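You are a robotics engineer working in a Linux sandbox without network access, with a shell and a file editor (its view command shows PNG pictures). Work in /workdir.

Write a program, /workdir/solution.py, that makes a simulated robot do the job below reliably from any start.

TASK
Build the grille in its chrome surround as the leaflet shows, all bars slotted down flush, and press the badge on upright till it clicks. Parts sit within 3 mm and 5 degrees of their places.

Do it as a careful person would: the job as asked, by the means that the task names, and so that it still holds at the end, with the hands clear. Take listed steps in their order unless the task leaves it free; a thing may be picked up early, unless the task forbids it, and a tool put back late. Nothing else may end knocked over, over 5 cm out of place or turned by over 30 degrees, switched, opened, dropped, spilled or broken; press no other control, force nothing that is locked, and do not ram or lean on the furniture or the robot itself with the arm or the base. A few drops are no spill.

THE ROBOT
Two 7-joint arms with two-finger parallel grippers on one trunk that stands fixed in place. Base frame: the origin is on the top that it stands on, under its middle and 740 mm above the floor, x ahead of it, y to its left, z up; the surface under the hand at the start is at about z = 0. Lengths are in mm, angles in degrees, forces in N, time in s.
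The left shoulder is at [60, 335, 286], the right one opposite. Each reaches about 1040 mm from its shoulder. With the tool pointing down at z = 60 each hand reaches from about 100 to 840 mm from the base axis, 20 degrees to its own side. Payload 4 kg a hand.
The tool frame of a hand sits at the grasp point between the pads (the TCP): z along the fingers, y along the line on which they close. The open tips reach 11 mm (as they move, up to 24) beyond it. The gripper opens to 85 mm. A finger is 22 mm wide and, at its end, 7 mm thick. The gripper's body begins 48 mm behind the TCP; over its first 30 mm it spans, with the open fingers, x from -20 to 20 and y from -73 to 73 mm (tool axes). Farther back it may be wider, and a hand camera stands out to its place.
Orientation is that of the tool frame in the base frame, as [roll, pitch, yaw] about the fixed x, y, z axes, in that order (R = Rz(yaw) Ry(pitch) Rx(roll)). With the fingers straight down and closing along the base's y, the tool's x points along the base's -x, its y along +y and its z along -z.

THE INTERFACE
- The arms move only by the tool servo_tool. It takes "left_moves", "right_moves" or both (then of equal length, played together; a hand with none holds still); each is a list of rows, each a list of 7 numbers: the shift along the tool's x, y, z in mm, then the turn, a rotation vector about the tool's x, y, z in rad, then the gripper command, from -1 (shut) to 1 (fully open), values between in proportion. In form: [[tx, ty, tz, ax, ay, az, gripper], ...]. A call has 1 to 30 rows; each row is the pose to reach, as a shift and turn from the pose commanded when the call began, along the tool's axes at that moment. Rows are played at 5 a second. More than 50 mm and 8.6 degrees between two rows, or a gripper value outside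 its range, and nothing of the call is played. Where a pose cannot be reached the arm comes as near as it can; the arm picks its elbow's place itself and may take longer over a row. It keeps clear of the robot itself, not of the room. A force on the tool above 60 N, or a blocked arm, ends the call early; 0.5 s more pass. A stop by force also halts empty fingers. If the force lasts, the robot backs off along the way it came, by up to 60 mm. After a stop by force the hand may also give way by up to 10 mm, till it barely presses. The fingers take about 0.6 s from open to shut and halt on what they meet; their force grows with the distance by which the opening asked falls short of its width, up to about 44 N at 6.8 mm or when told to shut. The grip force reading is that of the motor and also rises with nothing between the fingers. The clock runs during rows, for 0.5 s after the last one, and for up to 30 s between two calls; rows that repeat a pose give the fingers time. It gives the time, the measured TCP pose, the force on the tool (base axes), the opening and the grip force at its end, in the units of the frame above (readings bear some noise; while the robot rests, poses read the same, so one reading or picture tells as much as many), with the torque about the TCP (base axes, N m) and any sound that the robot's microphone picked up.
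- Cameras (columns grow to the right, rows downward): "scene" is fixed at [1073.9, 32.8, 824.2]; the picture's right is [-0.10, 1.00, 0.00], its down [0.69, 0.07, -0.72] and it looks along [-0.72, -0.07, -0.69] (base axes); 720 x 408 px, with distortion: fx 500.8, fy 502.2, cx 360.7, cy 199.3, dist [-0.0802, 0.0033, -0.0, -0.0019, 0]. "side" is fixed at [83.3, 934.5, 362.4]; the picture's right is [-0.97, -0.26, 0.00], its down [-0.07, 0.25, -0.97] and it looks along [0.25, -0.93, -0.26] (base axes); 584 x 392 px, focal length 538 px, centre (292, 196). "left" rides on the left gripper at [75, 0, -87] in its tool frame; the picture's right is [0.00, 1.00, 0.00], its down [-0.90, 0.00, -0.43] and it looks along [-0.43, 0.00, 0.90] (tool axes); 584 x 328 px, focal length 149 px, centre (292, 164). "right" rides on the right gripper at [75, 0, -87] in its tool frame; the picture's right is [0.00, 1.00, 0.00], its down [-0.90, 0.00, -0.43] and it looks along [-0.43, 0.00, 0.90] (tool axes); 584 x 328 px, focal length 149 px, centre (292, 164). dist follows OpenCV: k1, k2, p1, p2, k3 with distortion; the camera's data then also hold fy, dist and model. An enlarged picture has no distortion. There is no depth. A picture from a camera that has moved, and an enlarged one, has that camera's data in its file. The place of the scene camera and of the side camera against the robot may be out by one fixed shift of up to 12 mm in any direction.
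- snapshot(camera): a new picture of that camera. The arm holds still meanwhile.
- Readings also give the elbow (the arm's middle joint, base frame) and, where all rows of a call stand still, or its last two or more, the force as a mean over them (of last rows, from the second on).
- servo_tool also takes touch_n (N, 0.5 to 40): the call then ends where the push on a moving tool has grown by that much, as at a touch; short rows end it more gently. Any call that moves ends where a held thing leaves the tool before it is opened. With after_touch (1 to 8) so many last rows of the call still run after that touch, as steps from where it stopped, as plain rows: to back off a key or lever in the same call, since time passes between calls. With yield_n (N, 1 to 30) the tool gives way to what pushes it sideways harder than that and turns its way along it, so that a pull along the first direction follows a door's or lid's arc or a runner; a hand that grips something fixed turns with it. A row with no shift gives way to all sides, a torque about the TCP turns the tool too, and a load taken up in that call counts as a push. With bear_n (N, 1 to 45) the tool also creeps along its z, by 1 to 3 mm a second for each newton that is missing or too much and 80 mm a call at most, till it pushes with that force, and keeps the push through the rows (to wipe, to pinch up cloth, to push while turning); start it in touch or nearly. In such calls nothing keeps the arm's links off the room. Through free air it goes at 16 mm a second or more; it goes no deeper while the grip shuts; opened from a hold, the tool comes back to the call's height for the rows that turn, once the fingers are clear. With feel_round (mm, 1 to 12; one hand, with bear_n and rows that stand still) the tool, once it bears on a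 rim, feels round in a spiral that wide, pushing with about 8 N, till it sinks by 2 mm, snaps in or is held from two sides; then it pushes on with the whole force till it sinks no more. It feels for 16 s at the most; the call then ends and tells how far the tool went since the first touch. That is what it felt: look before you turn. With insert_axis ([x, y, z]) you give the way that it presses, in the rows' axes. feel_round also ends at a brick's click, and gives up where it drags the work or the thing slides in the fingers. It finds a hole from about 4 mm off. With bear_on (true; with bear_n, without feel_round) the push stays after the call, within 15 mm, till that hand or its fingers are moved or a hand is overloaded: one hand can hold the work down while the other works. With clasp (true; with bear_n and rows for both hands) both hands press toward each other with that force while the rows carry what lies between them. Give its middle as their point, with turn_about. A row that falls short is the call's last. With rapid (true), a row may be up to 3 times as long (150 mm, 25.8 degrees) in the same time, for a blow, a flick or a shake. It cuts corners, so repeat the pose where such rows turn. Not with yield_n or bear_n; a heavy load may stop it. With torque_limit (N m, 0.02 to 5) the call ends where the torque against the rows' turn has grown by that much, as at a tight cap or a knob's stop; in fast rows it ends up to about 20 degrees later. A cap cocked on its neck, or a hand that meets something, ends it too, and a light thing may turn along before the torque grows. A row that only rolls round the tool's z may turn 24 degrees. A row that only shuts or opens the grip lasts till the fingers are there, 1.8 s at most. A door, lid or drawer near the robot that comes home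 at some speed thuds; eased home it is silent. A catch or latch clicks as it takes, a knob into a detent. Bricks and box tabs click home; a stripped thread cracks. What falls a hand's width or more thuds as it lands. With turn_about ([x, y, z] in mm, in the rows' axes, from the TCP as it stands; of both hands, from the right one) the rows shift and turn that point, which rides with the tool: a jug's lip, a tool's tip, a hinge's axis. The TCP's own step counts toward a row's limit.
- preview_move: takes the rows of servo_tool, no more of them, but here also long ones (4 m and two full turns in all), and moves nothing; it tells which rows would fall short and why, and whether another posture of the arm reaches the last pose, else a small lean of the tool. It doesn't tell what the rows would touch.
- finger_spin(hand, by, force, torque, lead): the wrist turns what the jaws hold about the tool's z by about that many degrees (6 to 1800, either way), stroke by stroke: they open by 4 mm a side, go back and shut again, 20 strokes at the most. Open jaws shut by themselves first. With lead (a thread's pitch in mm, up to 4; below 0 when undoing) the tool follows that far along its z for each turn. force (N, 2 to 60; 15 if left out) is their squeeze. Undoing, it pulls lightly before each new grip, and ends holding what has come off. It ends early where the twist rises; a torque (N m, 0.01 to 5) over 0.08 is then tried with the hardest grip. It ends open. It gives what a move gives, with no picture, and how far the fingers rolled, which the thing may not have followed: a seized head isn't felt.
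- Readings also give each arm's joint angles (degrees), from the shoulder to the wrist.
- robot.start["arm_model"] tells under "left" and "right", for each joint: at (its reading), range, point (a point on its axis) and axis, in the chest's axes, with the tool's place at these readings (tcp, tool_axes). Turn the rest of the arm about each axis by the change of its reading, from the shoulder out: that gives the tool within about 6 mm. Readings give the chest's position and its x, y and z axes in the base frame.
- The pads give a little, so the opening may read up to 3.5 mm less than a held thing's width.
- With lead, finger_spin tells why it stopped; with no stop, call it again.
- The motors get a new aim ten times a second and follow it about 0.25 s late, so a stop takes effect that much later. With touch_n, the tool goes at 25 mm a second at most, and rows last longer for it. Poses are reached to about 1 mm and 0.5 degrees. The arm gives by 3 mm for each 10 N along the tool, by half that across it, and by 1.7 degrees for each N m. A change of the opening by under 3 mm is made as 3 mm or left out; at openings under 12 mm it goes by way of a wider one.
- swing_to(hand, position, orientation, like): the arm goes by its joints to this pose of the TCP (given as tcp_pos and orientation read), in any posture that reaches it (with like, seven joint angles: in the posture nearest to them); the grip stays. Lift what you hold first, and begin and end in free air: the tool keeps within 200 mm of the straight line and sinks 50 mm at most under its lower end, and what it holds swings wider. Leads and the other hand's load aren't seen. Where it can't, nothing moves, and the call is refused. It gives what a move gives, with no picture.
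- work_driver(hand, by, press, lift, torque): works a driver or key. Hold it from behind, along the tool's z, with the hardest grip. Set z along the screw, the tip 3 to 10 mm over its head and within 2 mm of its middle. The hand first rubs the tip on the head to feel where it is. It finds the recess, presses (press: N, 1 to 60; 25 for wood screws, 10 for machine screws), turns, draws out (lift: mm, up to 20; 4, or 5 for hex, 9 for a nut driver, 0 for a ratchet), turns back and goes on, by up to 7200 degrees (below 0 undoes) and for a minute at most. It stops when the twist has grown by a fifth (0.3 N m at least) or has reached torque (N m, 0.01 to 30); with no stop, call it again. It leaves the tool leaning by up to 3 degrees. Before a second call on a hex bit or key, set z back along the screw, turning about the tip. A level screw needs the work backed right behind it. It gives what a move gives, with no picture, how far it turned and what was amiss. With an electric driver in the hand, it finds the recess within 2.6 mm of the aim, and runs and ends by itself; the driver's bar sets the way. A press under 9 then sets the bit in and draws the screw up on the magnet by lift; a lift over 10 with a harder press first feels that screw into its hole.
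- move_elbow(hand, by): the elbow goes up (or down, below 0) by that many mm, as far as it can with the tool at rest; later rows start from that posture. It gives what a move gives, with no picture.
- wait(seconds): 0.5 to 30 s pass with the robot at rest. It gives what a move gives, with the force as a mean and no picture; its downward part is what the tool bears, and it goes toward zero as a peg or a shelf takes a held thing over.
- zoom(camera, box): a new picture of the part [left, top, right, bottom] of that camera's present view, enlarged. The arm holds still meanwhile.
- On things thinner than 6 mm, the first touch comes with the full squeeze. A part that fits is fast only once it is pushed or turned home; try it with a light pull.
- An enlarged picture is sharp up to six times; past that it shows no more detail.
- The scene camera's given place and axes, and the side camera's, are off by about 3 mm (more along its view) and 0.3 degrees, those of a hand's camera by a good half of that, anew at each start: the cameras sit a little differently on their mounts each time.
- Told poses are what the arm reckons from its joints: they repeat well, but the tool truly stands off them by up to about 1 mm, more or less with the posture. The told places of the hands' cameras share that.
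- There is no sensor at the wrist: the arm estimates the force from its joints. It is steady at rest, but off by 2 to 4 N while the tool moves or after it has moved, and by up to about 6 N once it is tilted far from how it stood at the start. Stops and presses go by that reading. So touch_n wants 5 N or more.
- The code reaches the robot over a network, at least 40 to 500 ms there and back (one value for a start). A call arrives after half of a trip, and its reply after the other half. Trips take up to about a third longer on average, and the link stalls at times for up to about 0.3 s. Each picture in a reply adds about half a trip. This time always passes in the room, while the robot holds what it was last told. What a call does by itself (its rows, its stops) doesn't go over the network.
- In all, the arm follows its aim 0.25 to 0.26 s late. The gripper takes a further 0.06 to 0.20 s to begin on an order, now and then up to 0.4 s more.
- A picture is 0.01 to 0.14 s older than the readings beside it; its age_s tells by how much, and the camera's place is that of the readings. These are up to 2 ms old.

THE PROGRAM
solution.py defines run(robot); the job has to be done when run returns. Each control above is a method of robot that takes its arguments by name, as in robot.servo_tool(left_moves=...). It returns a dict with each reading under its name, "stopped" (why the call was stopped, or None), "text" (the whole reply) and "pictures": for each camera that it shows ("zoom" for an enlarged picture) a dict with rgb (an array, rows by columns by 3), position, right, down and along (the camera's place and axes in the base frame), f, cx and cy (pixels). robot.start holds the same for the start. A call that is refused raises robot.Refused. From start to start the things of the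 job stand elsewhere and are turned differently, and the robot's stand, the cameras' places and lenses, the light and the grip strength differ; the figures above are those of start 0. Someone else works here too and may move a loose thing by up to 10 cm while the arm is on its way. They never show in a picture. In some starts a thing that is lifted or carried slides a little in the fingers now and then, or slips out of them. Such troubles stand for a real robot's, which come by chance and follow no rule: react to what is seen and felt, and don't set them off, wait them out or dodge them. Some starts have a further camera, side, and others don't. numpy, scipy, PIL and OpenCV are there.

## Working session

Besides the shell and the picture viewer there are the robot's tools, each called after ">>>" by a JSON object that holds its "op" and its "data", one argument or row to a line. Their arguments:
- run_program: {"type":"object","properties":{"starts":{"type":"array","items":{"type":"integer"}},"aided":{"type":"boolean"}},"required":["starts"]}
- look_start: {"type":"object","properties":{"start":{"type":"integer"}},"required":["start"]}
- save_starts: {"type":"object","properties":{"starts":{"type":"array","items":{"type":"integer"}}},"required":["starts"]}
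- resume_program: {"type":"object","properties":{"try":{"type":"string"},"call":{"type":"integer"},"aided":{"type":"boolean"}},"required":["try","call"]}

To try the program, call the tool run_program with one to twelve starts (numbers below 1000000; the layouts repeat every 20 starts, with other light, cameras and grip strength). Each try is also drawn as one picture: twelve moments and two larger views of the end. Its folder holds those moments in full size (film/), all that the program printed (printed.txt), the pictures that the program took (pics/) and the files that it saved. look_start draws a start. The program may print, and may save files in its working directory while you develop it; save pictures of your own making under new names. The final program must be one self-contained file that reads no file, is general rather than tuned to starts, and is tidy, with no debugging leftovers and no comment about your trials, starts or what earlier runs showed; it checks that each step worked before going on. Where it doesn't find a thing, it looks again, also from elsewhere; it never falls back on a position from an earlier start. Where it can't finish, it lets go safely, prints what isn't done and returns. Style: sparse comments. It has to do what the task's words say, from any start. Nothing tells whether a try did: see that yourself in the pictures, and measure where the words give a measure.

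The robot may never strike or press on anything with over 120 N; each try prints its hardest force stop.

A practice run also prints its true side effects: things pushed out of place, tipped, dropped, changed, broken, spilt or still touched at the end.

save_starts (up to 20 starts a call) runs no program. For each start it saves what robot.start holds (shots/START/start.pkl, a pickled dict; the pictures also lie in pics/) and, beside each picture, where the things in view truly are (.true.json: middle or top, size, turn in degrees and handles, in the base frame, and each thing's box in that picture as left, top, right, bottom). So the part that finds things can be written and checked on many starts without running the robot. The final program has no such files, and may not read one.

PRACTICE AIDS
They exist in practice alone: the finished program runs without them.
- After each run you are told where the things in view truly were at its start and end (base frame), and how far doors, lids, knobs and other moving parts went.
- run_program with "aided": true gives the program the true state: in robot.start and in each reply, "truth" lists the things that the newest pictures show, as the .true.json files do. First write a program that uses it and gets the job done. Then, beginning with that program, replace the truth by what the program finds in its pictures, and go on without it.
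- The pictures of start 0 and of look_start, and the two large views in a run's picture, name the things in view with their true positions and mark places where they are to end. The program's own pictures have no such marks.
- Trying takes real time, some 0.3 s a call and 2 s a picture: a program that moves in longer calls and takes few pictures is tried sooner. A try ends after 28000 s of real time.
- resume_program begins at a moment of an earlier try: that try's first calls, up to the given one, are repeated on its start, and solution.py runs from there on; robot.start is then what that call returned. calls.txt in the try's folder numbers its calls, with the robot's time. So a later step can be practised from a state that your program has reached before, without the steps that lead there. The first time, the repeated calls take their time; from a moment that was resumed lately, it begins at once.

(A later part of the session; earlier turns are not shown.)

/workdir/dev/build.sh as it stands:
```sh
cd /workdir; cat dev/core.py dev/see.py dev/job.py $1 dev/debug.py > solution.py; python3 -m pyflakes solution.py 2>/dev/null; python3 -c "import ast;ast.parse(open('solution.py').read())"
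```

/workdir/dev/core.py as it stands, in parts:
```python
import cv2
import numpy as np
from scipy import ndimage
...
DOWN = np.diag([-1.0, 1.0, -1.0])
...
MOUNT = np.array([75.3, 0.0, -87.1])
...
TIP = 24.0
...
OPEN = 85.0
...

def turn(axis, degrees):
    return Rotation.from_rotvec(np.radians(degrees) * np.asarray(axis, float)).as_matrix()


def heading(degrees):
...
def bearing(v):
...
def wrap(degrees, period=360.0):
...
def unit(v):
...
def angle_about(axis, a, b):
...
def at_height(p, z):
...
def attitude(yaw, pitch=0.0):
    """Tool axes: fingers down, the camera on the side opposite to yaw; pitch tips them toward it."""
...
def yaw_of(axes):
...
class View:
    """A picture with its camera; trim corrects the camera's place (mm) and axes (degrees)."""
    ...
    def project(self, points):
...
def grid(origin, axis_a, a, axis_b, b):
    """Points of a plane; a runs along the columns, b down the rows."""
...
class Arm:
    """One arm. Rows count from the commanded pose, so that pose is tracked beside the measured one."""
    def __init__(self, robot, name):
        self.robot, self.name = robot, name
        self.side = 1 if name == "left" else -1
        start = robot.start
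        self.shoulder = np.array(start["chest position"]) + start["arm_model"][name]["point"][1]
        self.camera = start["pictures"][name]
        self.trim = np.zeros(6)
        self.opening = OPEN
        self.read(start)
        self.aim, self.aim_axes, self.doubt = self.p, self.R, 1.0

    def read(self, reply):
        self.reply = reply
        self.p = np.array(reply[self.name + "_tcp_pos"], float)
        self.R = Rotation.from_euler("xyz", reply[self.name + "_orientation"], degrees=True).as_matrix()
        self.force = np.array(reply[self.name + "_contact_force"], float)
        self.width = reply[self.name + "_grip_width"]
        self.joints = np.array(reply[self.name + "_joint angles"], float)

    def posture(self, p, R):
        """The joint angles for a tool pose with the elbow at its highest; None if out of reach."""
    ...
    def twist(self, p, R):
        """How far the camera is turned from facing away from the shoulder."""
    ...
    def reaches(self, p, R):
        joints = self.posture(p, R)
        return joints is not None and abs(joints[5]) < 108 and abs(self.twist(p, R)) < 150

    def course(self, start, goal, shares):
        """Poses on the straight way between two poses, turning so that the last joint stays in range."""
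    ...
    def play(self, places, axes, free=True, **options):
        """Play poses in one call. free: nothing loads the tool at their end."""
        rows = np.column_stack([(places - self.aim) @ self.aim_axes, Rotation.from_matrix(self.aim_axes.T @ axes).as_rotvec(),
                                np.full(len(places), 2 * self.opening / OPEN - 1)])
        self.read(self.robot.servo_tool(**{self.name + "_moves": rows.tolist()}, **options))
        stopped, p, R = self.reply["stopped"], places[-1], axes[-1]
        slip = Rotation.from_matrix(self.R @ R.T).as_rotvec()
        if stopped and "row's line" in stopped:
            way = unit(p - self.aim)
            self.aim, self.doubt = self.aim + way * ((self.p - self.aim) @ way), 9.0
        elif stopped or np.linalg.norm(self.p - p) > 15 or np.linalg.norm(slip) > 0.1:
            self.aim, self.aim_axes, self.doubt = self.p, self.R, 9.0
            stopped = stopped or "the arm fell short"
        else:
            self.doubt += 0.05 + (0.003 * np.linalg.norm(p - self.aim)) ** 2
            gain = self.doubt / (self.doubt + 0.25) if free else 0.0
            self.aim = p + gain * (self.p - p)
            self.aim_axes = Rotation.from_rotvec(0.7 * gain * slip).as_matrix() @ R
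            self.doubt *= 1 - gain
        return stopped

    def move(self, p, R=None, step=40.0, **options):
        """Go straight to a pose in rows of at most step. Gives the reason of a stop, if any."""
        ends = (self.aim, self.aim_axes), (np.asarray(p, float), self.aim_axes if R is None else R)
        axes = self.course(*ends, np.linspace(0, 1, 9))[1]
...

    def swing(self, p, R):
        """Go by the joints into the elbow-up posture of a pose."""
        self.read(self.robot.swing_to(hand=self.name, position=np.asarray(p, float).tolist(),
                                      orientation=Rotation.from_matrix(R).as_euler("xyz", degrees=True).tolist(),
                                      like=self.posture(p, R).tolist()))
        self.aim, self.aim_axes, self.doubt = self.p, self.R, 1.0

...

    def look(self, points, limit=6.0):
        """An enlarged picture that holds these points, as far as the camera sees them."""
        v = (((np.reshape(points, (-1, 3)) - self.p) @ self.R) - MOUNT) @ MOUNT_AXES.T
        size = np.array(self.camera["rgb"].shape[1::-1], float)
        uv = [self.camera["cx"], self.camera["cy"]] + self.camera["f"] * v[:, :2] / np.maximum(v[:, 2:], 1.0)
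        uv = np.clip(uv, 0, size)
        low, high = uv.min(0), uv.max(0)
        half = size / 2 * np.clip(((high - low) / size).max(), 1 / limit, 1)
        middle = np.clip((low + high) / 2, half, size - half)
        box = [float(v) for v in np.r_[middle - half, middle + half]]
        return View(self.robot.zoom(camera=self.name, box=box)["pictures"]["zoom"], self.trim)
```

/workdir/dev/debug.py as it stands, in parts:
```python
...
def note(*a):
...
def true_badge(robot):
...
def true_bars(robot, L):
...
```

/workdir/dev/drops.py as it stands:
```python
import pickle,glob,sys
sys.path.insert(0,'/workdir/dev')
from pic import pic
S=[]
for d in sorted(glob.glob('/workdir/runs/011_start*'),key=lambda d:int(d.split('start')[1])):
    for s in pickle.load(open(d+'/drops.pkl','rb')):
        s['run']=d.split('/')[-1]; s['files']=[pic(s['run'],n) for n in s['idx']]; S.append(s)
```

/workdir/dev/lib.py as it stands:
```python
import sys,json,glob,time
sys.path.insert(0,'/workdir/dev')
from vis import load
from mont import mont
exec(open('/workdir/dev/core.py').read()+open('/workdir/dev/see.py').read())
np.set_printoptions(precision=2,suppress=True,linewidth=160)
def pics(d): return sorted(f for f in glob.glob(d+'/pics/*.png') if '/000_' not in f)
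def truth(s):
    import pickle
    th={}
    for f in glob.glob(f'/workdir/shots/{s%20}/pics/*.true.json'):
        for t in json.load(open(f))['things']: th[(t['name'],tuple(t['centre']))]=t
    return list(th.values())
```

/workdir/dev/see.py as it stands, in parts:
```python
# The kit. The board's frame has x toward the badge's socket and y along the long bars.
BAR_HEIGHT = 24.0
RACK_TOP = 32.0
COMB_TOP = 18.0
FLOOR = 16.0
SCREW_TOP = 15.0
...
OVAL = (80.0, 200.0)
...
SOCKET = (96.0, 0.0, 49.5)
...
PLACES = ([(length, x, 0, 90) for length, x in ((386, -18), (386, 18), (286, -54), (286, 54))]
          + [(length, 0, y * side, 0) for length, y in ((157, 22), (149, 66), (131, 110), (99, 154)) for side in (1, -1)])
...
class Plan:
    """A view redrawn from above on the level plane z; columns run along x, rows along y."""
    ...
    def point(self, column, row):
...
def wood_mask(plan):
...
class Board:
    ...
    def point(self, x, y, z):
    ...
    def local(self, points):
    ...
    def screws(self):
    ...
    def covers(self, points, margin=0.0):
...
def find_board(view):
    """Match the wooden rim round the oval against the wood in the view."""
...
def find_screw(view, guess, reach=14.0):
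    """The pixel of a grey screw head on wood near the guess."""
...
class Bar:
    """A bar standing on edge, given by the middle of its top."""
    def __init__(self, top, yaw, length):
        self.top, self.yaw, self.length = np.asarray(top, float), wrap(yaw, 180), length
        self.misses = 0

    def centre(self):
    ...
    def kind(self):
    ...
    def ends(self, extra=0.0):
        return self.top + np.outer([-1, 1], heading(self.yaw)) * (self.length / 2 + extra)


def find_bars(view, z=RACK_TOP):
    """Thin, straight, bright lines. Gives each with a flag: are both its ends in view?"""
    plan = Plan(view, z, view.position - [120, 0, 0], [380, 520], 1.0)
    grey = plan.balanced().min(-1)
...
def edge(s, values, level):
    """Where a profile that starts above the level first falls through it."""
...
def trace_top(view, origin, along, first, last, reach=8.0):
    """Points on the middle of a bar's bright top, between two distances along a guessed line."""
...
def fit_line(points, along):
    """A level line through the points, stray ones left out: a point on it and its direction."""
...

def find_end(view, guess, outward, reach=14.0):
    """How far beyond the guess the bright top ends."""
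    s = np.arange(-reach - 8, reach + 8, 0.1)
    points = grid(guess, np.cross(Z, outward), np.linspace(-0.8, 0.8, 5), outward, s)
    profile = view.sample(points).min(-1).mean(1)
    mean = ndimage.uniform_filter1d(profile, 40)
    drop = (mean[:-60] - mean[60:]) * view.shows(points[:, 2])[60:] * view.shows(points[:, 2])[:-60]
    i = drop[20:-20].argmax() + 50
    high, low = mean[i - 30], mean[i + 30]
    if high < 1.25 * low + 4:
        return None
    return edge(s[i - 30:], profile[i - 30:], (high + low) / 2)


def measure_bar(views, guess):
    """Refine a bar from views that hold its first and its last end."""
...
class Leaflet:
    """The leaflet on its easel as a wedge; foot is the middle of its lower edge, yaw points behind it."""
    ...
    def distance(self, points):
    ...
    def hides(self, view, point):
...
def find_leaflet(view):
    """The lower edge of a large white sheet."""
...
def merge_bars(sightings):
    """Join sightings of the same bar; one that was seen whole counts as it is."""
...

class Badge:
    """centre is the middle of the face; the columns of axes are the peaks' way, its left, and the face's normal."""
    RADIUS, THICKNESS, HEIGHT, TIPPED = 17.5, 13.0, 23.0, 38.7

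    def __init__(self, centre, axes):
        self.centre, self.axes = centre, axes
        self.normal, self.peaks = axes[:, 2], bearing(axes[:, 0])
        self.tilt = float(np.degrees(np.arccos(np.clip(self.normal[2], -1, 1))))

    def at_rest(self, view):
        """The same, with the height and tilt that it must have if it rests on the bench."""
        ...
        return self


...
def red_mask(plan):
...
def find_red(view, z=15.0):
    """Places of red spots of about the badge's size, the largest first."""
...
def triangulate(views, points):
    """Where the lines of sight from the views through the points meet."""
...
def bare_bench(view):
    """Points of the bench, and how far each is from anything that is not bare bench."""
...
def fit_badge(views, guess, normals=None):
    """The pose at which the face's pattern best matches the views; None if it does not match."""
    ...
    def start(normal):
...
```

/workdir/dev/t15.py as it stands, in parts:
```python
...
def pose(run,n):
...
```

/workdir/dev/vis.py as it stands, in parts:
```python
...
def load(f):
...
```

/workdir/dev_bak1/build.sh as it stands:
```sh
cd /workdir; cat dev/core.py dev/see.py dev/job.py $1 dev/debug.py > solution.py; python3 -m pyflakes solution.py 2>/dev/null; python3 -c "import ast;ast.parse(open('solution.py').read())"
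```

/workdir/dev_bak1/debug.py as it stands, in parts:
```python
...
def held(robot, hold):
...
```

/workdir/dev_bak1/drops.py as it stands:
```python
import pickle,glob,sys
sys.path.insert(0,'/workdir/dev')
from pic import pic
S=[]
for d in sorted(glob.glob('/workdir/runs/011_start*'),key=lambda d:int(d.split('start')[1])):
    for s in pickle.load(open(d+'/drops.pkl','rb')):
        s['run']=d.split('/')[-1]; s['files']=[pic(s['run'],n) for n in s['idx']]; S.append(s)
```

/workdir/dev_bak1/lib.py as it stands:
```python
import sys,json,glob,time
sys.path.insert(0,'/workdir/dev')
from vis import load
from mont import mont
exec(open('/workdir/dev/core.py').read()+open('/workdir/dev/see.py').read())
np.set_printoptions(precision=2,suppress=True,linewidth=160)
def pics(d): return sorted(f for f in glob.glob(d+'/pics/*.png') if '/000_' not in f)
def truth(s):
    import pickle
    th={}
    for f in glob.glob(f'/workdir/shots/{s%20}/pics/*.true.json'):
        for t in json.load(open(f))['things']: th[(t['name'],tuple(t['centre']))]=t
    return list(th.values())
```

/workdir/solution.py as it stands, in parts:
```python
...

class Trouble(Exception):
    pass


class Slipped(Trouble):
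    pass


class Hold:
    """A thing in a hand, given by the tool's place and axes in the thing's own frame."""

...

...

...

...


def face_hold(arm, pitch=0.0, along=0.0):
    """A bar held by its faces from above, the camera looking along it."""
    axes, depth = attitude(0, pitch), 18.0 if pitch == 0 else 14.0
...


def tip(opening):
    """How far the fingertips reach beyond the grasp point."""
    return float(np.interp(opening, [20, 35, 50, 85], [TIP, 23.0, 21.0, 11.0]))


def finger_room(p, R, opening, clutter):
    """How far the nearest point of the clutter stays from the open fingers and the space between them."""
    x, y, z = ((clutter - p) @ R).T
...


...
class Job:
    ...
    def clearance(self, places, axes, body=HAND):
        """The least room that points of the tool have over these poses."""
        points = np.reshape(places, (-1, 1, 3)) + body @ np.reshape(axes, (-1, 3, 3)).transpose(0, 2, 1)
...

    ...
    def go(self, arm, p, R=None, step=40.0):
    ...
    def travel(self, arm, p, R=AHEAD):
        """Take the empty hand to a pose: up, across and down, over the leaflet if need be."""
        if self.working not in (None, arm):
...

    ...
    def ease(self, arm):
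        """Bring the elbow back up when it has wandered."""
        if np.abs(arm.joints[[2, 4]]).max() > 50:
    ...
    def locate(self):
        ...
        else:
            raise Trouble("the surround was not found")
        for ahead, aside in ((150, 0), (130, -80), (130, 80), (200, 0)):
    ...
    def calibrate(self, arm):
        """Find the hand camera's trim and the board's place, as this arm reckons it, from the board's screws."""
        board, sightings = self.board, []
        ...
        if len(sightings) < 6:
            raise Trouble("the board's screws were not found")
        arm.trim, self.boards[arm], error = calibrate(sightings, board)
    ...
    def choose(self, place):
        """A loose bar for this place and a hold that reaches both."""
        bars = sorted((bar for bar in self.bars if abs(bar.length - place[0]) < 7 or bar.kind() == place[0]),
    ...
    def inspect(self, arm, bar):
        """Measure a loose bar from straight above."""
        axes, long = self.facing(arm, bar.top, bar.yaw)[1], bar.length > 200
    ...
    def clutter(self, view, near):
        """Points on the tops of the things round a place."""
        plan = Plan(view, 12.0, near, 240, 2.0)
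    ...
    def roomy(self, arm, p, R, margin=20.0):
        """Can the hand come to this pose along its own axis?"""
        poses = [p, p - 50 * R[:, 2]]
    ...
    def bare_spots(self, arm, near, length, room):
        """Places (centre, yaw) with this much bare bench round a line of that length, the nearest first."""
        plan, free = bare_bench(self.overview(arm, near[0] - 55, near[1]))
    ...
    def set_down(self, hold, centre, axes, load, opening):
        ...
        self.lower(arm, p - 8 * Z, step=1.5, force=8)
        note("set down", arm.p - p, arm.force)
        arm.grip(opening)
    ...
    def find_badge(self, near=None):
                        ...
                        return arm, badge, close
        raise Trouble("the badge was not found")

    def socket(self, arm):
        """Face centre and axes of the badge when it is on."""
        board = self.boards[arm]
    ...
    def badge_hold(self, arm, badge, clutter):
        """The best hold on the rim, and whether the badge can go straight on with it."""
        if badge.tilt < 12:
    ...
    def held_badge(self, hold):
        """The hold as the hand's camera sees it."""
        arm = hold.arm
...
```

```bash
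cd /workdir/dev; python3 - <<'E'
s=open('see.py').read()
i=s.index('class Badge:')
s=s[:i]+'''class Stray:
    """A bar in any pose. The columns of axes run along it, through it and toward its top edge."""

    def __init__(self, centre, axes, length):
        self.centre, self.axes, self.length = centre, axes, length
        self.standing = axes[2, 2] > 0.9


def find_lying(view, length):
    """Bright strips as wide and as long as a bar on its side; each with its score."""
    span, found = np.arange(-460, 461, 2.0), []
    for z in (3.0, 21.0, 43.0):
        plan = Plan(view, z, view.position - [60, 0, 0], 462, 2.0)
        light = np.log(np.where(plan.seen, plan.rgb.min(-1), 255) + 10).astype(np.float32)
        light = cv2.GaussianBlur(light, (0, 0), 0.5)
        seen = plan.seen.astype(np.float32)
        for yaw in range(0, 180, 2):
            turned = cv2.getRotationMatrix2D((231, 231), yaw, 1)
            image = cv2.warpAffine(light, turned, light.shape, borderValue=6)
            inner, outer = (cv2.erode(image, np.ones((rows, 1), np.uint8)) for rows in (7, 5))
            strip = np.clip(inner - np.maximum(np.roll(outer, 9, 0), np.roll(outer, -9, 0)), 0, 0.5)
            strip *= cv2.warpAffine(seen, turned, light.shape)
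            whole, beyond = cv2.blur(strip, (length // 2, 3)), cv2.blur(strip, (10, 3))
            score = 2 * whole - sum(np.roll(beyond, d * (length // 4 + 7), 1) for d in (-1, 1)) / 2
            for _ in range(3):
                _, best, _, (column, row) = cv2.minMaxLoc(score)
                score[max(row - 8, 0):row + 9] = 0
                top = plan.point(*(cv2.invertAffineTransform(turned) @ [column, row, 1]))
                found.append((best, Bar(top, yaw, length)))
    bars = []
    for score, bar in sorted(found, key=lambda f: -f[0]):
        if score > 0.3 and all(np.linalg.norm(view.project(bar.top) - view.project(other.top)) > 15 for _, other in bars):
            bars.append((score, bar))
    return bars


def fit_stray(views, guess, length, standing):
    """The pose at which the outline of the bar's bright upper side stands out best in all views."""
    width = 3.0 if standing else BAR_HEIGHT
    s, t = np.linspace(-0.5, 0.5, 24) * (length - 6), np.linspace(-0.3, 0.3, 6) * width
    rim = np.array([(a, d * width / 2, 0) for d in (-1, 1) for a in s] + [(d * length / 2, b, 0) for d in (-1, 1) for b in t])
    outward = np.repeat([-Y, Y, -X, X], [len(s), len(s), len(t), len(t)], axis=0)
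    lights = [np.log(view.rgb.min(-1).astype(np.float32) + 10) for view in views]
    sight = (guess.top - views[0].position) / (guess.top - views[0].position)[2]
    base = turn(Z, guess.yaw)

    def poses(x):
        axes = base @ Rotation.from_rotvec(x[:, 3:] / [width / 2, length / 2, length / 2]).as_matrix()
        return guess.top + x[:, :2] @ base.T[:2] + x[:, 2:3] * sight, axes

    def read(view, light, centres, axes, points):
        uv = (view.project(centres[:, None] + points @ axes.transpose(0, 2, 1)) - 0.5).astype(np.float32)
        return cv2.remap(light, uv[..., 0], uv[..., 1], cv2.INTER_LINEAR, borderMode=cv2.BORDER_REPLICATE)

    def contrast(x, gap):
        centres, axes = poses(x)
        steps = []
        for view, light in zip(views, lights):
            light = cv2.GaussianBlur(light, (0, 0), 0.4 * min(gap, width / 2) * view.f / np.linalg.norm(guess.top - view.position))
            inside, outside = (read(view, light, centres, axes, rim + d * outward) for d in (-min(gap, width / 2), gap))
            steps.append(np.tanh((inside - outside) / 0.6))
        return np.mean(steps, axis=0)

    random = np.random.default_rng(0)
    spread = np.array([8, 1, 14, 0.01, 8, 1.5] if standing else [8, 3, 10, 3, 8, 3], float)
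    x = random.normal(0, spread, (12000, 6))
    for gap in np.geomspace(4, 1, 16):
        best = x[np.argsort(-contrast(x, gap).mean(1))[:80]]
        x = np.vstack([best, best[random.integers(80, size=2000)] + 0.6 * random.multivariate_normal(np.zeros(6), np.cov(best.T), 2000)])
    (centre,), (axes,) = pose = poses(best[:1])
    steps = contrast(best[:1], 1.5)[0]
    quality = [steps[outward @ d > 0].mean() for d in (X, -X, Y, -Y)]
    if standing:
        stray = Stray(centre - BAR_HEIGHT / 2 * axes[:, 2], axes, length)
    else:
        lines = [np.linspace([4 - length / 2, 8 * d, 0], [length / 2 - 4, 8 * d, 0], length) for d in (-1, 1)]
        dips = [np.mean([np.mean(ndimage.median_filter(v, 25) - v) for v in (read(view, light, *pose, line)[0] for view, light in zip(views, lights))])
                for line in lines]
        up = axes[:, 1] * np.sign(dips[1] - dips[0]) * (1 if length > 200 else -1)
        stray = Stray(centre - 1.5 * axes[:, 2], np.column_stack([axes[:, 0], np.cross(up, axes[:, 0]), up]), length)
        stray.dips = dips
    stray.quality = quality
    return stray


'''+s[i:]
open('see.py','w').write(s)
E
cat > t17.py <<'E'
from lib import *
from drops import S
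from multiprocessing import Pool
def one(k):
    s=S[k]; t=s['t']; L=int(t['size'][0]); V=[View(load(f),s['trim']) for f in s['files']]; c=np.array(t['centre']); leaf=Leaflet(*s['leaf'])
    t0=time.time()
    out='%d L%d z%d t%d '%(k,L,c[2],t['tilt'])
    ly=[(sc,b) for sc,b in find_lying(V[0],L) if not leaf.hides(V[0],b.top)]
    out+=' '.join('%.2f@%d'%(sc,np.linalg.norm((b.top-c)[:2])) for sc,b in ly[:4])
    if t['tilt']>30: cand=[b for _,b in ly]
    else: cand=[b for b,w in find_bars(V[0]) if abs(b.length/L-1)<0.12]
    if not cand: return out+' NONE'
    g=min(cand,key=lambda b:np.linalg.norm((b.top-c)[:2]))
    st=fit_stray([V[3],V[1],V[2]],g,L,t['tilt']<30)
    out+=' | d%s yaw%.1f tilt%.0f q%s %s %.0fs'%((st.centre-c).round(1),wrap(bearing(st.axes[:,0])-t['yaw'],180),np.degrees(np.arccos(st.axes[2,2])),np.round(st.quality,1),np.round(getattr(st,'dips',[]),2),time.time()-t0)
    return out
if __name__=='__main__':
    cv2.setNumThreads(1)
    for o in Pool(4).map(one,range(len(S))): print(o)
E
nproc; OMP_NUM_THREADS=1 python3 t17.py
```

```text
2
0 L386 z20 t90 0.96@5 0.74@69 0.53@127 0.48@75 | d[0.5 0.9 0.3] yaw0.4 tilt90 q[0.6 0.9 1.  1. ] [0.1 0. ] 5s
1 L149 z30 t0 0.56@338 0.48@381 0.45@165 0.40@230 | d[0.5 0.6 1. ] yaw0.4 tilt0 q[0.9 0.9 0.9 1. ] [] 6s
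2 L131 z30 t0 0.70@261 0.68@290 0.63@342 0.58@392 | d[ 0.5 -0.5  1.2] yaw-0.1 tilt0 q[0.9 0.9 0.9 0.9] [] 6s
3 L286 z12 t0 0.56@455 0.50@440 0.46@432 0.42@462 | d[-0.1 -1.3  2. ] yaw0.4 tilt1 q[0.9 0.8 0.9 0.9] [] 6s
4 L157 z20 t90 0.99@2 0.61@379 0.54@20 0.49@53 | d[ 0.2 -0.2  0.5] yaw-0.4 tilt97 q[0.9 0.9 0.9 0.7] [0.   0.12] 5s
5 L131 z2 t90 0.97@1 0.88@182 0.88@170 0.77@342 | d[-0.  -0.6  2.6] yaw-0.2 tilt91 q[1.  0.9 0.9 0.9] [0.17 0.  ] 5s
6 L286 z2 t90 0.93@0 0.53@61 0.48@107 0.39@441 | d[-0.7 -0.4  0.5] yaw0.4 tilt85 q[0.9 0.7 0.8 0.9] [0.   0.11] 5s
7 L157 z2 t90 0.97@3 0.65@29 0.56@111 0.56@200 | d[ 0.5 -0.5  1. ] yaw0.2 tilt91 q[0.9 0.9 0.8 0.9] [0.   0.11] 5s
8 L131 z20 t90 0.99@2 0.91@175 0.83@174 0.76@200 | d[ 1.1 -0.1  0.7] yaw0.4 tilt90 q[0.9 0.9 1.  0.9] [ 0.15 -0.  ] 5s
9 L99 z10 t82 0.95@4 0.92@247 0.85@93 0.84@117 | d[ 1.5 -1.4  0.6] yaw-1.0 tilt84 q[0.8 0.5 0.9 0.9] [0.02 0.12] 5s
10 L386 z30 t0 0.48@448 0.44@356 0.41@380 0.39@464 | d[0.5 0.5 0.2] yaw0.1 tilt0 q[0.8 0.3 0.7 0.8] [] 6s
11 L157 z12 t0 0.72@347 0.48@331 0.34@288 0.33@379 | d[0.6 0.  1.2] yaw-0.4 tilt0 q[0.9 0.9 1.  1. ] [] 6s
12 L149 z2 t90 0.97@3 0.63@252 0.59@28 0.54@398 | d[-0.9  0.8  0.3] yaw0.1 tilt86 q[0.9 0.9 0.9 0.9] [0.13 0.  ] 5s
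13 L99 z44 t90 0.96@0 0.80@285 0.79@171 0.79@160 | d[ 1.  -0.4  1.9] yaw-0.7 tilt87 q[0.6 0.8 0.8 0.9] [0.   0.11] 5s
14 L99 z20 t0 0.88@97 0.85@75 0.66@281 0.63@486 | d[0.5 0.  1.3] yaw0.5 tilt0 q[1.  0.9 0.9 1. ] [] 6s
15 L286 z30 t0 0.42@454 0.40@308 0.38@448 0.38@137 | d[-1.7  0.8  3.4] yaw0.3 tilt3 q[0.9 0.8 0.9 0.9] [] 6s
16 L157 z2 t90 1.00@1 0.57@42 0.57@226 0.54@14 | d[-0.5 -0.3  1.2] yaw0.3 tilt91 q[0.9 1.  0.9 0.9] [0.11 0.  ] 5s
17 L131 z42 t90 0.91@2 0.88@175 0.68@24 0.60@130 | d[ 0.2 -0.1  2.3] yaw-0.4 tilt89 q[1.  0.9 0.9 0.9] [0.   0.13] 5s
18 L99 z20 t0 0.92@326 0.89@97 0.87@144 0.82@259 | d[ 0.2 -0.7  1.4] yaw0.3 tilt0 q[1.  0.9 0.9 1. ] [] 6s
19 L286 z44 t90 0.93@0 0.51@77 0.50@114 0.48@138 | d[1.2 0.2 2.1] yaw-0.1 tilt89 q[0.9 0.6 0.8 0.8] [0.   0.04] 5s
20 L157 z20 t90 0.97@6 0.51@30 0.50@332 0.48@457 | d[-0.9 -1.   0.2] yaw0.5 tilt100 q[0.9 0.8 0.8 0.5] [0.   0.18] 5s
21 L131 z2 t90 0.91@1 0.87@169 0.82@187 0.78@343 | d[-0.5 -0.4  1.3] yaw0.3 tilt91 q[1.  0.9 0.8 0.9] [0.   0.16] 5s
22 L386 z2 t90 0.95@1 0.66@33 0.42@111 0.38@81 | d[0.4 0.6 0.7] yaw-0.1 tilt89 q[0.9 0.6 0.9 0.9] [0.   0.08] 5s
23 L157 z30 t0 0.54@422 0.51@354 0.37@110 0.35@155 | d[0.5 0.6 1.1] yaw-0.3 tilt1 q[0.9 0.9 0.9 0.9] [] 6s
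24 L149 z2 t90 0.99@2 0.75@294 0.55@237 0.55@270 | d[0.1 0.3 0.4] yaw0.1 tilt87 q[0.9 0.9 0.9 0.9] [0.12 0.  ] 5s
25 L99 z10 t81 0.98@1 0.80@181 0.77@157 0.76@370 | d[1.9 0.5 1.9] yaw-0.6 tilt83 q[0.8 0.9 0.9 1. ] [0.   0.13] 6s
26 L99 z5 t90 0.92@6 0.90@46 0.70@147 0.68@258 | d[ 0.2 -1.3  2.9] yaw-0.9 tilt97 q[0.3 0.9 0.9 0.4] [0.01 0.  ] 5s
27 L386 z2 t90 0.94@2 0.63@38 0.48@513 0.42@511 | d[-0.   1.4  0.4] yaw-0.0 tilt91 q[0.9 0.5 0.8 0.9] [0.07 0.  ] 5s
28 L157 z30 t0 0.83@387 0.46@250 0.40@340 0.37@281 | d[-0.9 -0.5  1.9] yaw0.2 tilt2 q[0.9 0.9 0.9 0.9] [] 6s
29 L149 z12 t0 0.67@475 0.53@187 0.53@300 0.51@281 | d[ 0.5 -1.9  1.5] yaw-0.3 tilt5 q[0.9 0.9 0.9 0.9] [] 5s
30 L99 z12 t0 0.88@329 0.79@368 0.59@189 0.56@181 | d[-0.5 -0.4  1.8] yaw-0.2 tilt1 q[1.  0.9 1.  1. ] [] 6s
31 L99 z2 t90 0.92@2 0.62@423 0.62@225 0.59@452 | d[ 0.6 -1.   1.3] yaw0.2 tilt82 q[0.8 0.9 0.8 0.9] [0.   0.12] 4s
```

```bash
cd /workdir/dev; cat > t18.py <<'E'
from lib import *
import pickle
class Rb: start=pickle.load(open('/workdir/shots/0/start.pkl','rb'))
L,R=Arm(Rb,'left'),Arm(Rb,'right')
for x,z in ((380,200),(430,200),(430,140)):
  for yaw in (-45,-30,0,30,45):
    out=''
    for arm in (L,R):
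      for cam in (0,180):
        A=turn(Z,yaw)@turn(X,-45*arm.side)@attitude(cam)
        j=arm.posture(np.array([x,0,z]),A); out+=' | '+(str(j[[0,3,4,5,6]].round().astype(int)) if j is not None else 'None')+'%4d'%arm.twist(np.array([x,0,z]),A)
    print(x,z,yaw,out)
print(A[:,2])
E
python3 t18.py
```

```text
380 200 -45  | [  21   90  -41   78 -137] 155 | [ 21  90 -41  78  43] -24 | [ 47 138 174  17 -86]  87 | [ 47 138 174  17  94] -92
380 200 -30  | [  19  101  -49   67 -140] 168 | [ 19 101 -49  67  40] -11 | [  35  137 -125   22 -124] 115 | [  35  137 -125   22   56] -64
380 200 0  | [  20  122  -72   44 -141]-159 | [ 20 122 -72  44  39]  20 | [  20  122  -72   44 -141] 160 | [ 20 122 -72  44  39] -19
380 200 30  | [  35  137 -126   22 -124]-115 | [  35  137 -126   22   56]  64 | [  19  101  -49   67 -140]-168 | [ 19 101 -49  67  40]  11
380 200 45  | [ 48 139 174  17 -86] -87 | [ 48 139 174  17  94]  92 | [  21   90  -41   78 -137]-155 | [ 21  90 -41  78  43]  24
430 200 -45  | [  19   79  -40   83 -140] 153 | [ 19  79 -40  83  40] -26 | [  40  133 -165   15 -100]  95 | [  40  133 -165   15   80] -84
430 200 -30  | [  17   91  -47   71 -143] 166 | [ 17  91 -47  71  37] -13 | [  29  130 -111   23 -134] 120 | [  29  130 -111   23   46] -59
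430 200 0  | [  17  114  -67   47 -146]-162 | [ 17 114 -67  47  34]  17 | [  17  114  -67   47 -146] 162 | [ 17 114 -67  47  34] -17
430 200 30  | [  29  130 -111   23 -134]-120 | [  29  130 -111   23   46]  59 | [  17   91  -47   71 -143]-166 | [ 17  91 -47  71  37]  13
430 200 45  | [  40  133 -166   15 -100] -95 | [  40  133 -166   15   80]  84 | [  19   79  -40   83 -140]-153 | [ 19  79 -40  83  40]  26
430 140 -45  | [  19   82  -41   77 -134] 153 | [ 19  82 -41  77  46] -26 | [  40  136 -172   29  -93]  95 | [  40  136 -172   29   87] -84
430 140 -30  | [  17   94  -49   65 -136] 166 | [ 17  94 -49  65  44] -13 | [  29  133 -134   30 -109] 120 | [  29  133 -134   30   71] -59
430 140 0  | [  17  117  -77   44 -132]-162 | [ 17 117 -77  44  48]  17 | [  17  117  -77   44 -132] 162 | [ 17 117 -77  44  48] -17
430 140 30  | [  29  133 -134   30 -109]-120 | [  29  133 -134   30   71]  59 | [  17   94  -49   66 -136]-166 | [ 17  94 -49  66  44]  13
430 140 45  | [  40  136 -173   29  -93] -95 | [  40  136 -173   29   87]  84 | [  19   82  -41   77 -135]-153 | [ 19  82 -41  77  45]  26
[-0.5   0.5  -0.71]
```

```bash
cd /workdir/dev; python3 - <<'E'
s=open('core.py').read()
s=s.replace('''        self.opening = OPEN
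        self.read(start)''','''        self.opening, self.held, self.heard = OPEN, 0.0, ""
        self.read(start)''')
s=s.replace('''        self.joints = np.array(reply[self.name + "_joint angles"], float)
''','''        self.joints = np.array(reply[self.name + "_joint angles"], float)
        self.heard += str(reply.get("heard") or "")
''')
s=s.replace('''        return joints is not None and abs(joints[5]) < 108 and abs(self.twist(p, R)) < 150''','''        return joints is not None and abs(joints[5]) < 108 and abs(joints[6]) < 150 and abs(self.twist(p, R)) < 172''')
s=s.replace('''            self.doubt *= 1 - gain
        return stopped
''','''            self.doubt *= 1 - gain
        if self.held and self.opening == 0 and (self.width < 0.4 * self.held or "left the tool" in (stopped or "")):
            self.held = 0.0
            raise Slipped("a part slipped out of the fingers")
        return stopped
''')
old=s[s.index("    def swing(self"):s.index("    def look(self")]
new='''    def go(self, p, R=None, step=40.0):
        """Move through free air."""
        stopped = self.move(p, R, step)
        if stopped:
            raise Trouble(f"the {self.name} hand did not get through ({stopped})")

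    def feel(self, p, step=2.0, force=10.0):
        """Go toward a place until the tool touches; did it?"""
        return bool(self.move(p, step=step, touch_n=force, free=False))

    def stay(self, rows, **options):
        return self.play(np.array([self.aim] * rows), np.array([self.aim_axes] * rows), free=False, **options)

    def bear(self, force, **options):
        """Push along the tool on the spot."""
        if not self.stay(12, bear_n=force, **options):
            self.aim = self.p + 0.4 * max(0, -self.force @ self.R[:, 2]) * self.R[:, 2]
        self.doubt = 9.0

    def swing(self, p, R):
        """Go by the joints into the elbow-up posture of a pose, if the robot finds a way."""
        try:
            self.read(self.robot.swing_to(hand=self.name, position=np.asarray(p, float).tolist(),
                                          orientation=Rotation.from_matrix(R).as_euler("xyz", degrees=True).tolist(),
                                          like=self.posture(p, R).tolist()))
        except self.robot.Refused:
            return
        self.aim, self.aim_axes, self.doubt = self.p, self.R, 1.0

    def open(self, opening):
        self.opening, self.held = opening, 0.0
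        self.stay(2)

    def grasp(self, width):
        """Shut the fingers; is there a thing of this width between them?"""
        self.open(0.0)
        self.held = width if abs(self.width - width) < 1.5 + 0.07 * width else 0.0
        return self.held > 0

'''
s=s.replace(old,new)
s=s.replace('''def turn(axis, degrees):''','''class Trouble(Exception):
    pass


class Slipped(Trouble):
    pass


def turn(axis, degrees):''')
open('core.py','w').write(s)
E
cat > job.py <<'E'


# Outline of the hand in its own frame, for keeping it clear of things.
HAND = np.array([[x, y, z] for xs, half, zs in (((-11, 11), 25, (TIP,)), ((-20, 20), 73, (-48,)),
                                                ((89,), 14, (-73, -101)), ((-70, 85), 45, (-140, -170)),
                                                ((-45, 45), 45, (-230, -300)))
                 for x in xs for y in (-half, half) for z in zs], float)
CORNERS = np.vstack([np.eye(3), -np.eye(3)])
AHEAD = attitude(180)
HIGH = 325.0
CARRY = 68.0


class Hold:
    """A thing in a hand, given by the tool's place and axes in the thing's own frame."""

    def __init__(self, arm, place, axes, opening):
        self.arm, self.place, self.axes, self.opening = arm, place, axes, opening

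    def tool(self, centre, axes):
        return centre + axes @ self.place, axes @ self.axes

    def thing(self):
        axes = self.arm.R @ self.axes.T
        return self.arm.p - axes @ self.place, axes

    def in_tool(self, points):
        return (points - self.place) @ self.axes

    def as_seen(self, centre, axes):
        return Hold(self.arm, (self.arm.p - centre) @ axes, axes.T @ self.arm.R, self.opening)


def tip(opening):
    """How far the fingertips reach beyond the grasp point."""
    return float(np.interp(opening, [20, 35, 50, 85], [TIP, 23.0, 21.0, 11.0]))


def face_hold(arm, pitch=0.0, along=0.0, depth=18.0, flip=0, opening=22.0):
    """A bar held by its faces from above, the camera looking along it."""
    axes = attitude(flip, pitch)
    tips = np.array([along, 0, BAR_HEIGHT / 2 - depth + 11 * abs(axes[2, 0])])
    return Hold(arm, tips - TIP * axes[:, 2], axes, opening)


def edge_hold(arm, stray, pitch, along, flip):
    """A bar that lies on its side held across its width."""
    lying = turn(X, -90 * np.sign(stray.axes[2, 1]))
    axes = attitude(flip, pitch)
    tips = np.array([along, 0, 11 * abs(axes[2, 0]) - BAR_THICKNESS / 2])
    return Hold(arm, lying @ (tips - TIP * axes[:, 2]), lying @ axes, 31.0)


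def finger_room(p, R, opening, clutter):
    """How far the nearest point of the clutter stays from the open fingers and the space between them."""
    x, y, z = ((clutter - p) @ R).T
    beyond = z - tip(opening)
    aside = np.abs(y) - opening / 2 - np.where(beyond > -6, 7, 14)
    return np.maximum.reduce([np.abs(x) - 11, aside, 4 * (beyond + 2)]).min(initial=20.0)


def outline(length):
    return grid(np.zeros(3), X, np.linspace(-0.5, 0.5, 11) * length, Z, [-BAR_HEIGHT / 2, BAR_HEIGHT / 2]).reshape(-1, 3)


class Bench:
    """The two arms at the bench: what stands where, and how to get about."""

    def __init__(self, robot):
        self.arms = self.left, self.right = Arm(robot, "left"), Arm(robot, "right")
        self.board = self.leaflet = None
        self.boards, self.bars, self.seated, self.snags, self.working = {}, [], [], [], []

    def other(self, arm):
        return self.right if arm is self.left else self.left

    def nearer_arm(self, p):
        return self.left if p[1] > self.board.centre[1] else self.right

    def clearance(self, places, axes, body=HAND):
        """The least room that points of the tool have over these poses."""
        points = np.reshape(places, (-1, 1, 3)) + body @ np.reshape(axes, (-1, 3, 3)).transpose(0, 2, 1)
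        gaps = [np.linalg.norm(points[..., :2] - post, axis=-1) - 60
                for post in ((0, 0), self.left.shoulder[:2], self.right.shoulder[:2])]
        return np.min(gaps + ([self.leaflet.distance(points)] if self.leaflet else []))

    def path_clearance(self, arm, path, body=HAND):
        return min(self.clearance(*arm.course(a, b, np.linspace(0, 1, 14)), body) for a, b in zip(path, path[1:]))

    def roomy(self, arm, p, R, margin=20.0):
        """Can the hand come to this pose along its own axis?"""
        poses = [p, p - 50 * R[:, 2]]
        return all(arm.reaches(q, R) for q in poses) and self.clearance(poses, [R, R]) > margin

    def glide(self, arm, p, R):
        """Take the empty hand to a pose: up, across and down, over the leaflet if need be."""
        for z in (max(arm.p[2], p[2], 110), max(arm.p[2], p[2], HIGH)):
            if self.board and self.path_clearance(arm, [(at_height(arm.p, z), arm.R), (at_height(p, z), R)]) > 30:
                break
        if z > arm.p[2] + 5:
            arm.go(at_height(arm.aim, z))
        if z > p[2] + 5:
            arm.go(at_height(p, z), R)
        arm.go(p, R)

    def travel(self, arm, p, R=AHEAD):
        """The same, with the other arm out of the way."""
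        if self.other(arm) in self.working:
            self.park(self.other(arm))
        self.working = [arm]
        self.glide(arm, p, R)

    def park(self, arm):
        p = np.array([380, 520 * arm.side, HIGH])
        self.glide(arm, p, AHEAD)
        self.working = [other for other in self.working if other is not arm]
        if np.abs(arm.joints[[2, 4]]).max() > 20:
            arm.swing(p + 40 * Z, AHEAD)

    def ease(self, arm):
        """Bring the elbow back up when it has wandered."""
        if np.abs(arm.joints[[2, 4]]).max() > 50:
            self.park(arm)

    def carry(self, hold, centre, axes, load):
        """Carry a load (points in its own frame) low, by the shortest roomy way."""
        arm = hold.arm
        body, start, goal = np.vstack([HAND, hold.in_tool(load)]), (arm.aim, arm.aim_axes), hold.tool(centre, axes)
        turns = arm.course(start, goal, np.linspace(0, 1, 5))[1]
        vias = [(np.array([x, y, max(start[0][2], goal[0][2])]), R) for x in self.board.centre[0] + np.arange(-60, 121, 30)
                for y in np.linspace(start[0][1], goal[0][1], 5) for R in turns]
        paths = [[start, goal]] + [[start, via, goal] for via in vias if arm.reaches(*via)]
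        paths.append([start] + [(at_height(p, HIGH), R) for p, R in (start, goal)] + [goal])

        def cost(path):
            length = sum(np.hypot(np.linalg.norm(b[0] - a[0]), 80 * np.linalg.norm(b[1] - a[1])) for a, b in zip(path, path[1:]))
            return length + 40 * max(0, 45 - self.path_clearance(arm, path, body))

        for pose in (paths[0] if self.path_clearance(arm, paths[0], body) > 40 else min(paths, key=cost))[1:]:
            arm.go(*pose, step=25)

    def let_go(self):
        """Lower whatever is still held until it rests, let go of it and lift the hands."""
        for arm in self.working:
            try:
                if arm.held:
                    arm.feel(at_height(arm.aim, 20), step=4, force=8)
                    arm.open(arm.held + 14)
            except Slipped:
                pass
            if arm.p[2] < 110:
                arm.move(at_height(arm.aim, 115), step=15)

    def overview(self, arm, x, y):
        p = np.array([x, y, HIGH])
        while not arm.reaches(p, AHEAD):
            p = p + 10 * unit([420, 100 * arm.side, HIGH] - p)
        self.travel(arm, p)
        return arm.look([at_height(p + dx * X, RACK_TOP) for dx in (-220, 230)])

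    def close_view(self, arm, p, points):
        """A picture of these points from the hand at p, or from as near to there as it safely gets."""
        while self.clearance(p, AHEAD) < 25 or not arm.reaches(p, AHEAD):
            p = p + 10 * unit([400, 100 * arm.side, HIGH + 50] - p)
        self.travel(arm, p)
        return arm.look(points)

    def hidden(self, view, point):
        return self.leaflet is not None and self.leaflet.hides(view, point)

    def locate(self):
        for arm in self.arms:
            arm.go(at_height(arm.p, max(arm.p[2], HIGH)))
        for arm in self.arms:
            self.park(arm)
        for arm, x, y in ((self.right, 330, -50), (self.left, 420, 150), (self.right, 420, -250)):
            board = find_board(self.overview(arm, x, y))
            if board:
                break
        else:
            raise Trouble("the surround was not found")
        for ahead, aside in ((150, 0), (130, -80), (130, 80), (200, 0)):
            self.leaflet = self.leaflet or find_leaflet(self.overview(self.right, *board.point(ahead, aside, 0)[:2]))
        self.board = board
        note("leaflet", self.leaflet and (self.leaflet.foot, self.leaflet.yaw))

    def calibrate(self, arm):
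        """Find the hand camera's trim and the board's place, as this arm reckons it, from the board's screws."""
        board, sightings = self.board, []
        for x, y, z, yaw in ((-30, 0, 170, 180), (0, -95, 170, 90), (0, 245, 170, 90), (0, -115, 70, 90)):
            self.travel(arm, board.point(x, y * arm.side, z), attitude(board.yaw + yaw * arm.side))
            camera = arm.p + arm.R @ MOUNT
            for index, screw in enumerate(board.screws()):
                if yaw == 180 or np.linalg.norm((screw - camera)[:2]) < 200:
                    view = arm.look(screw)
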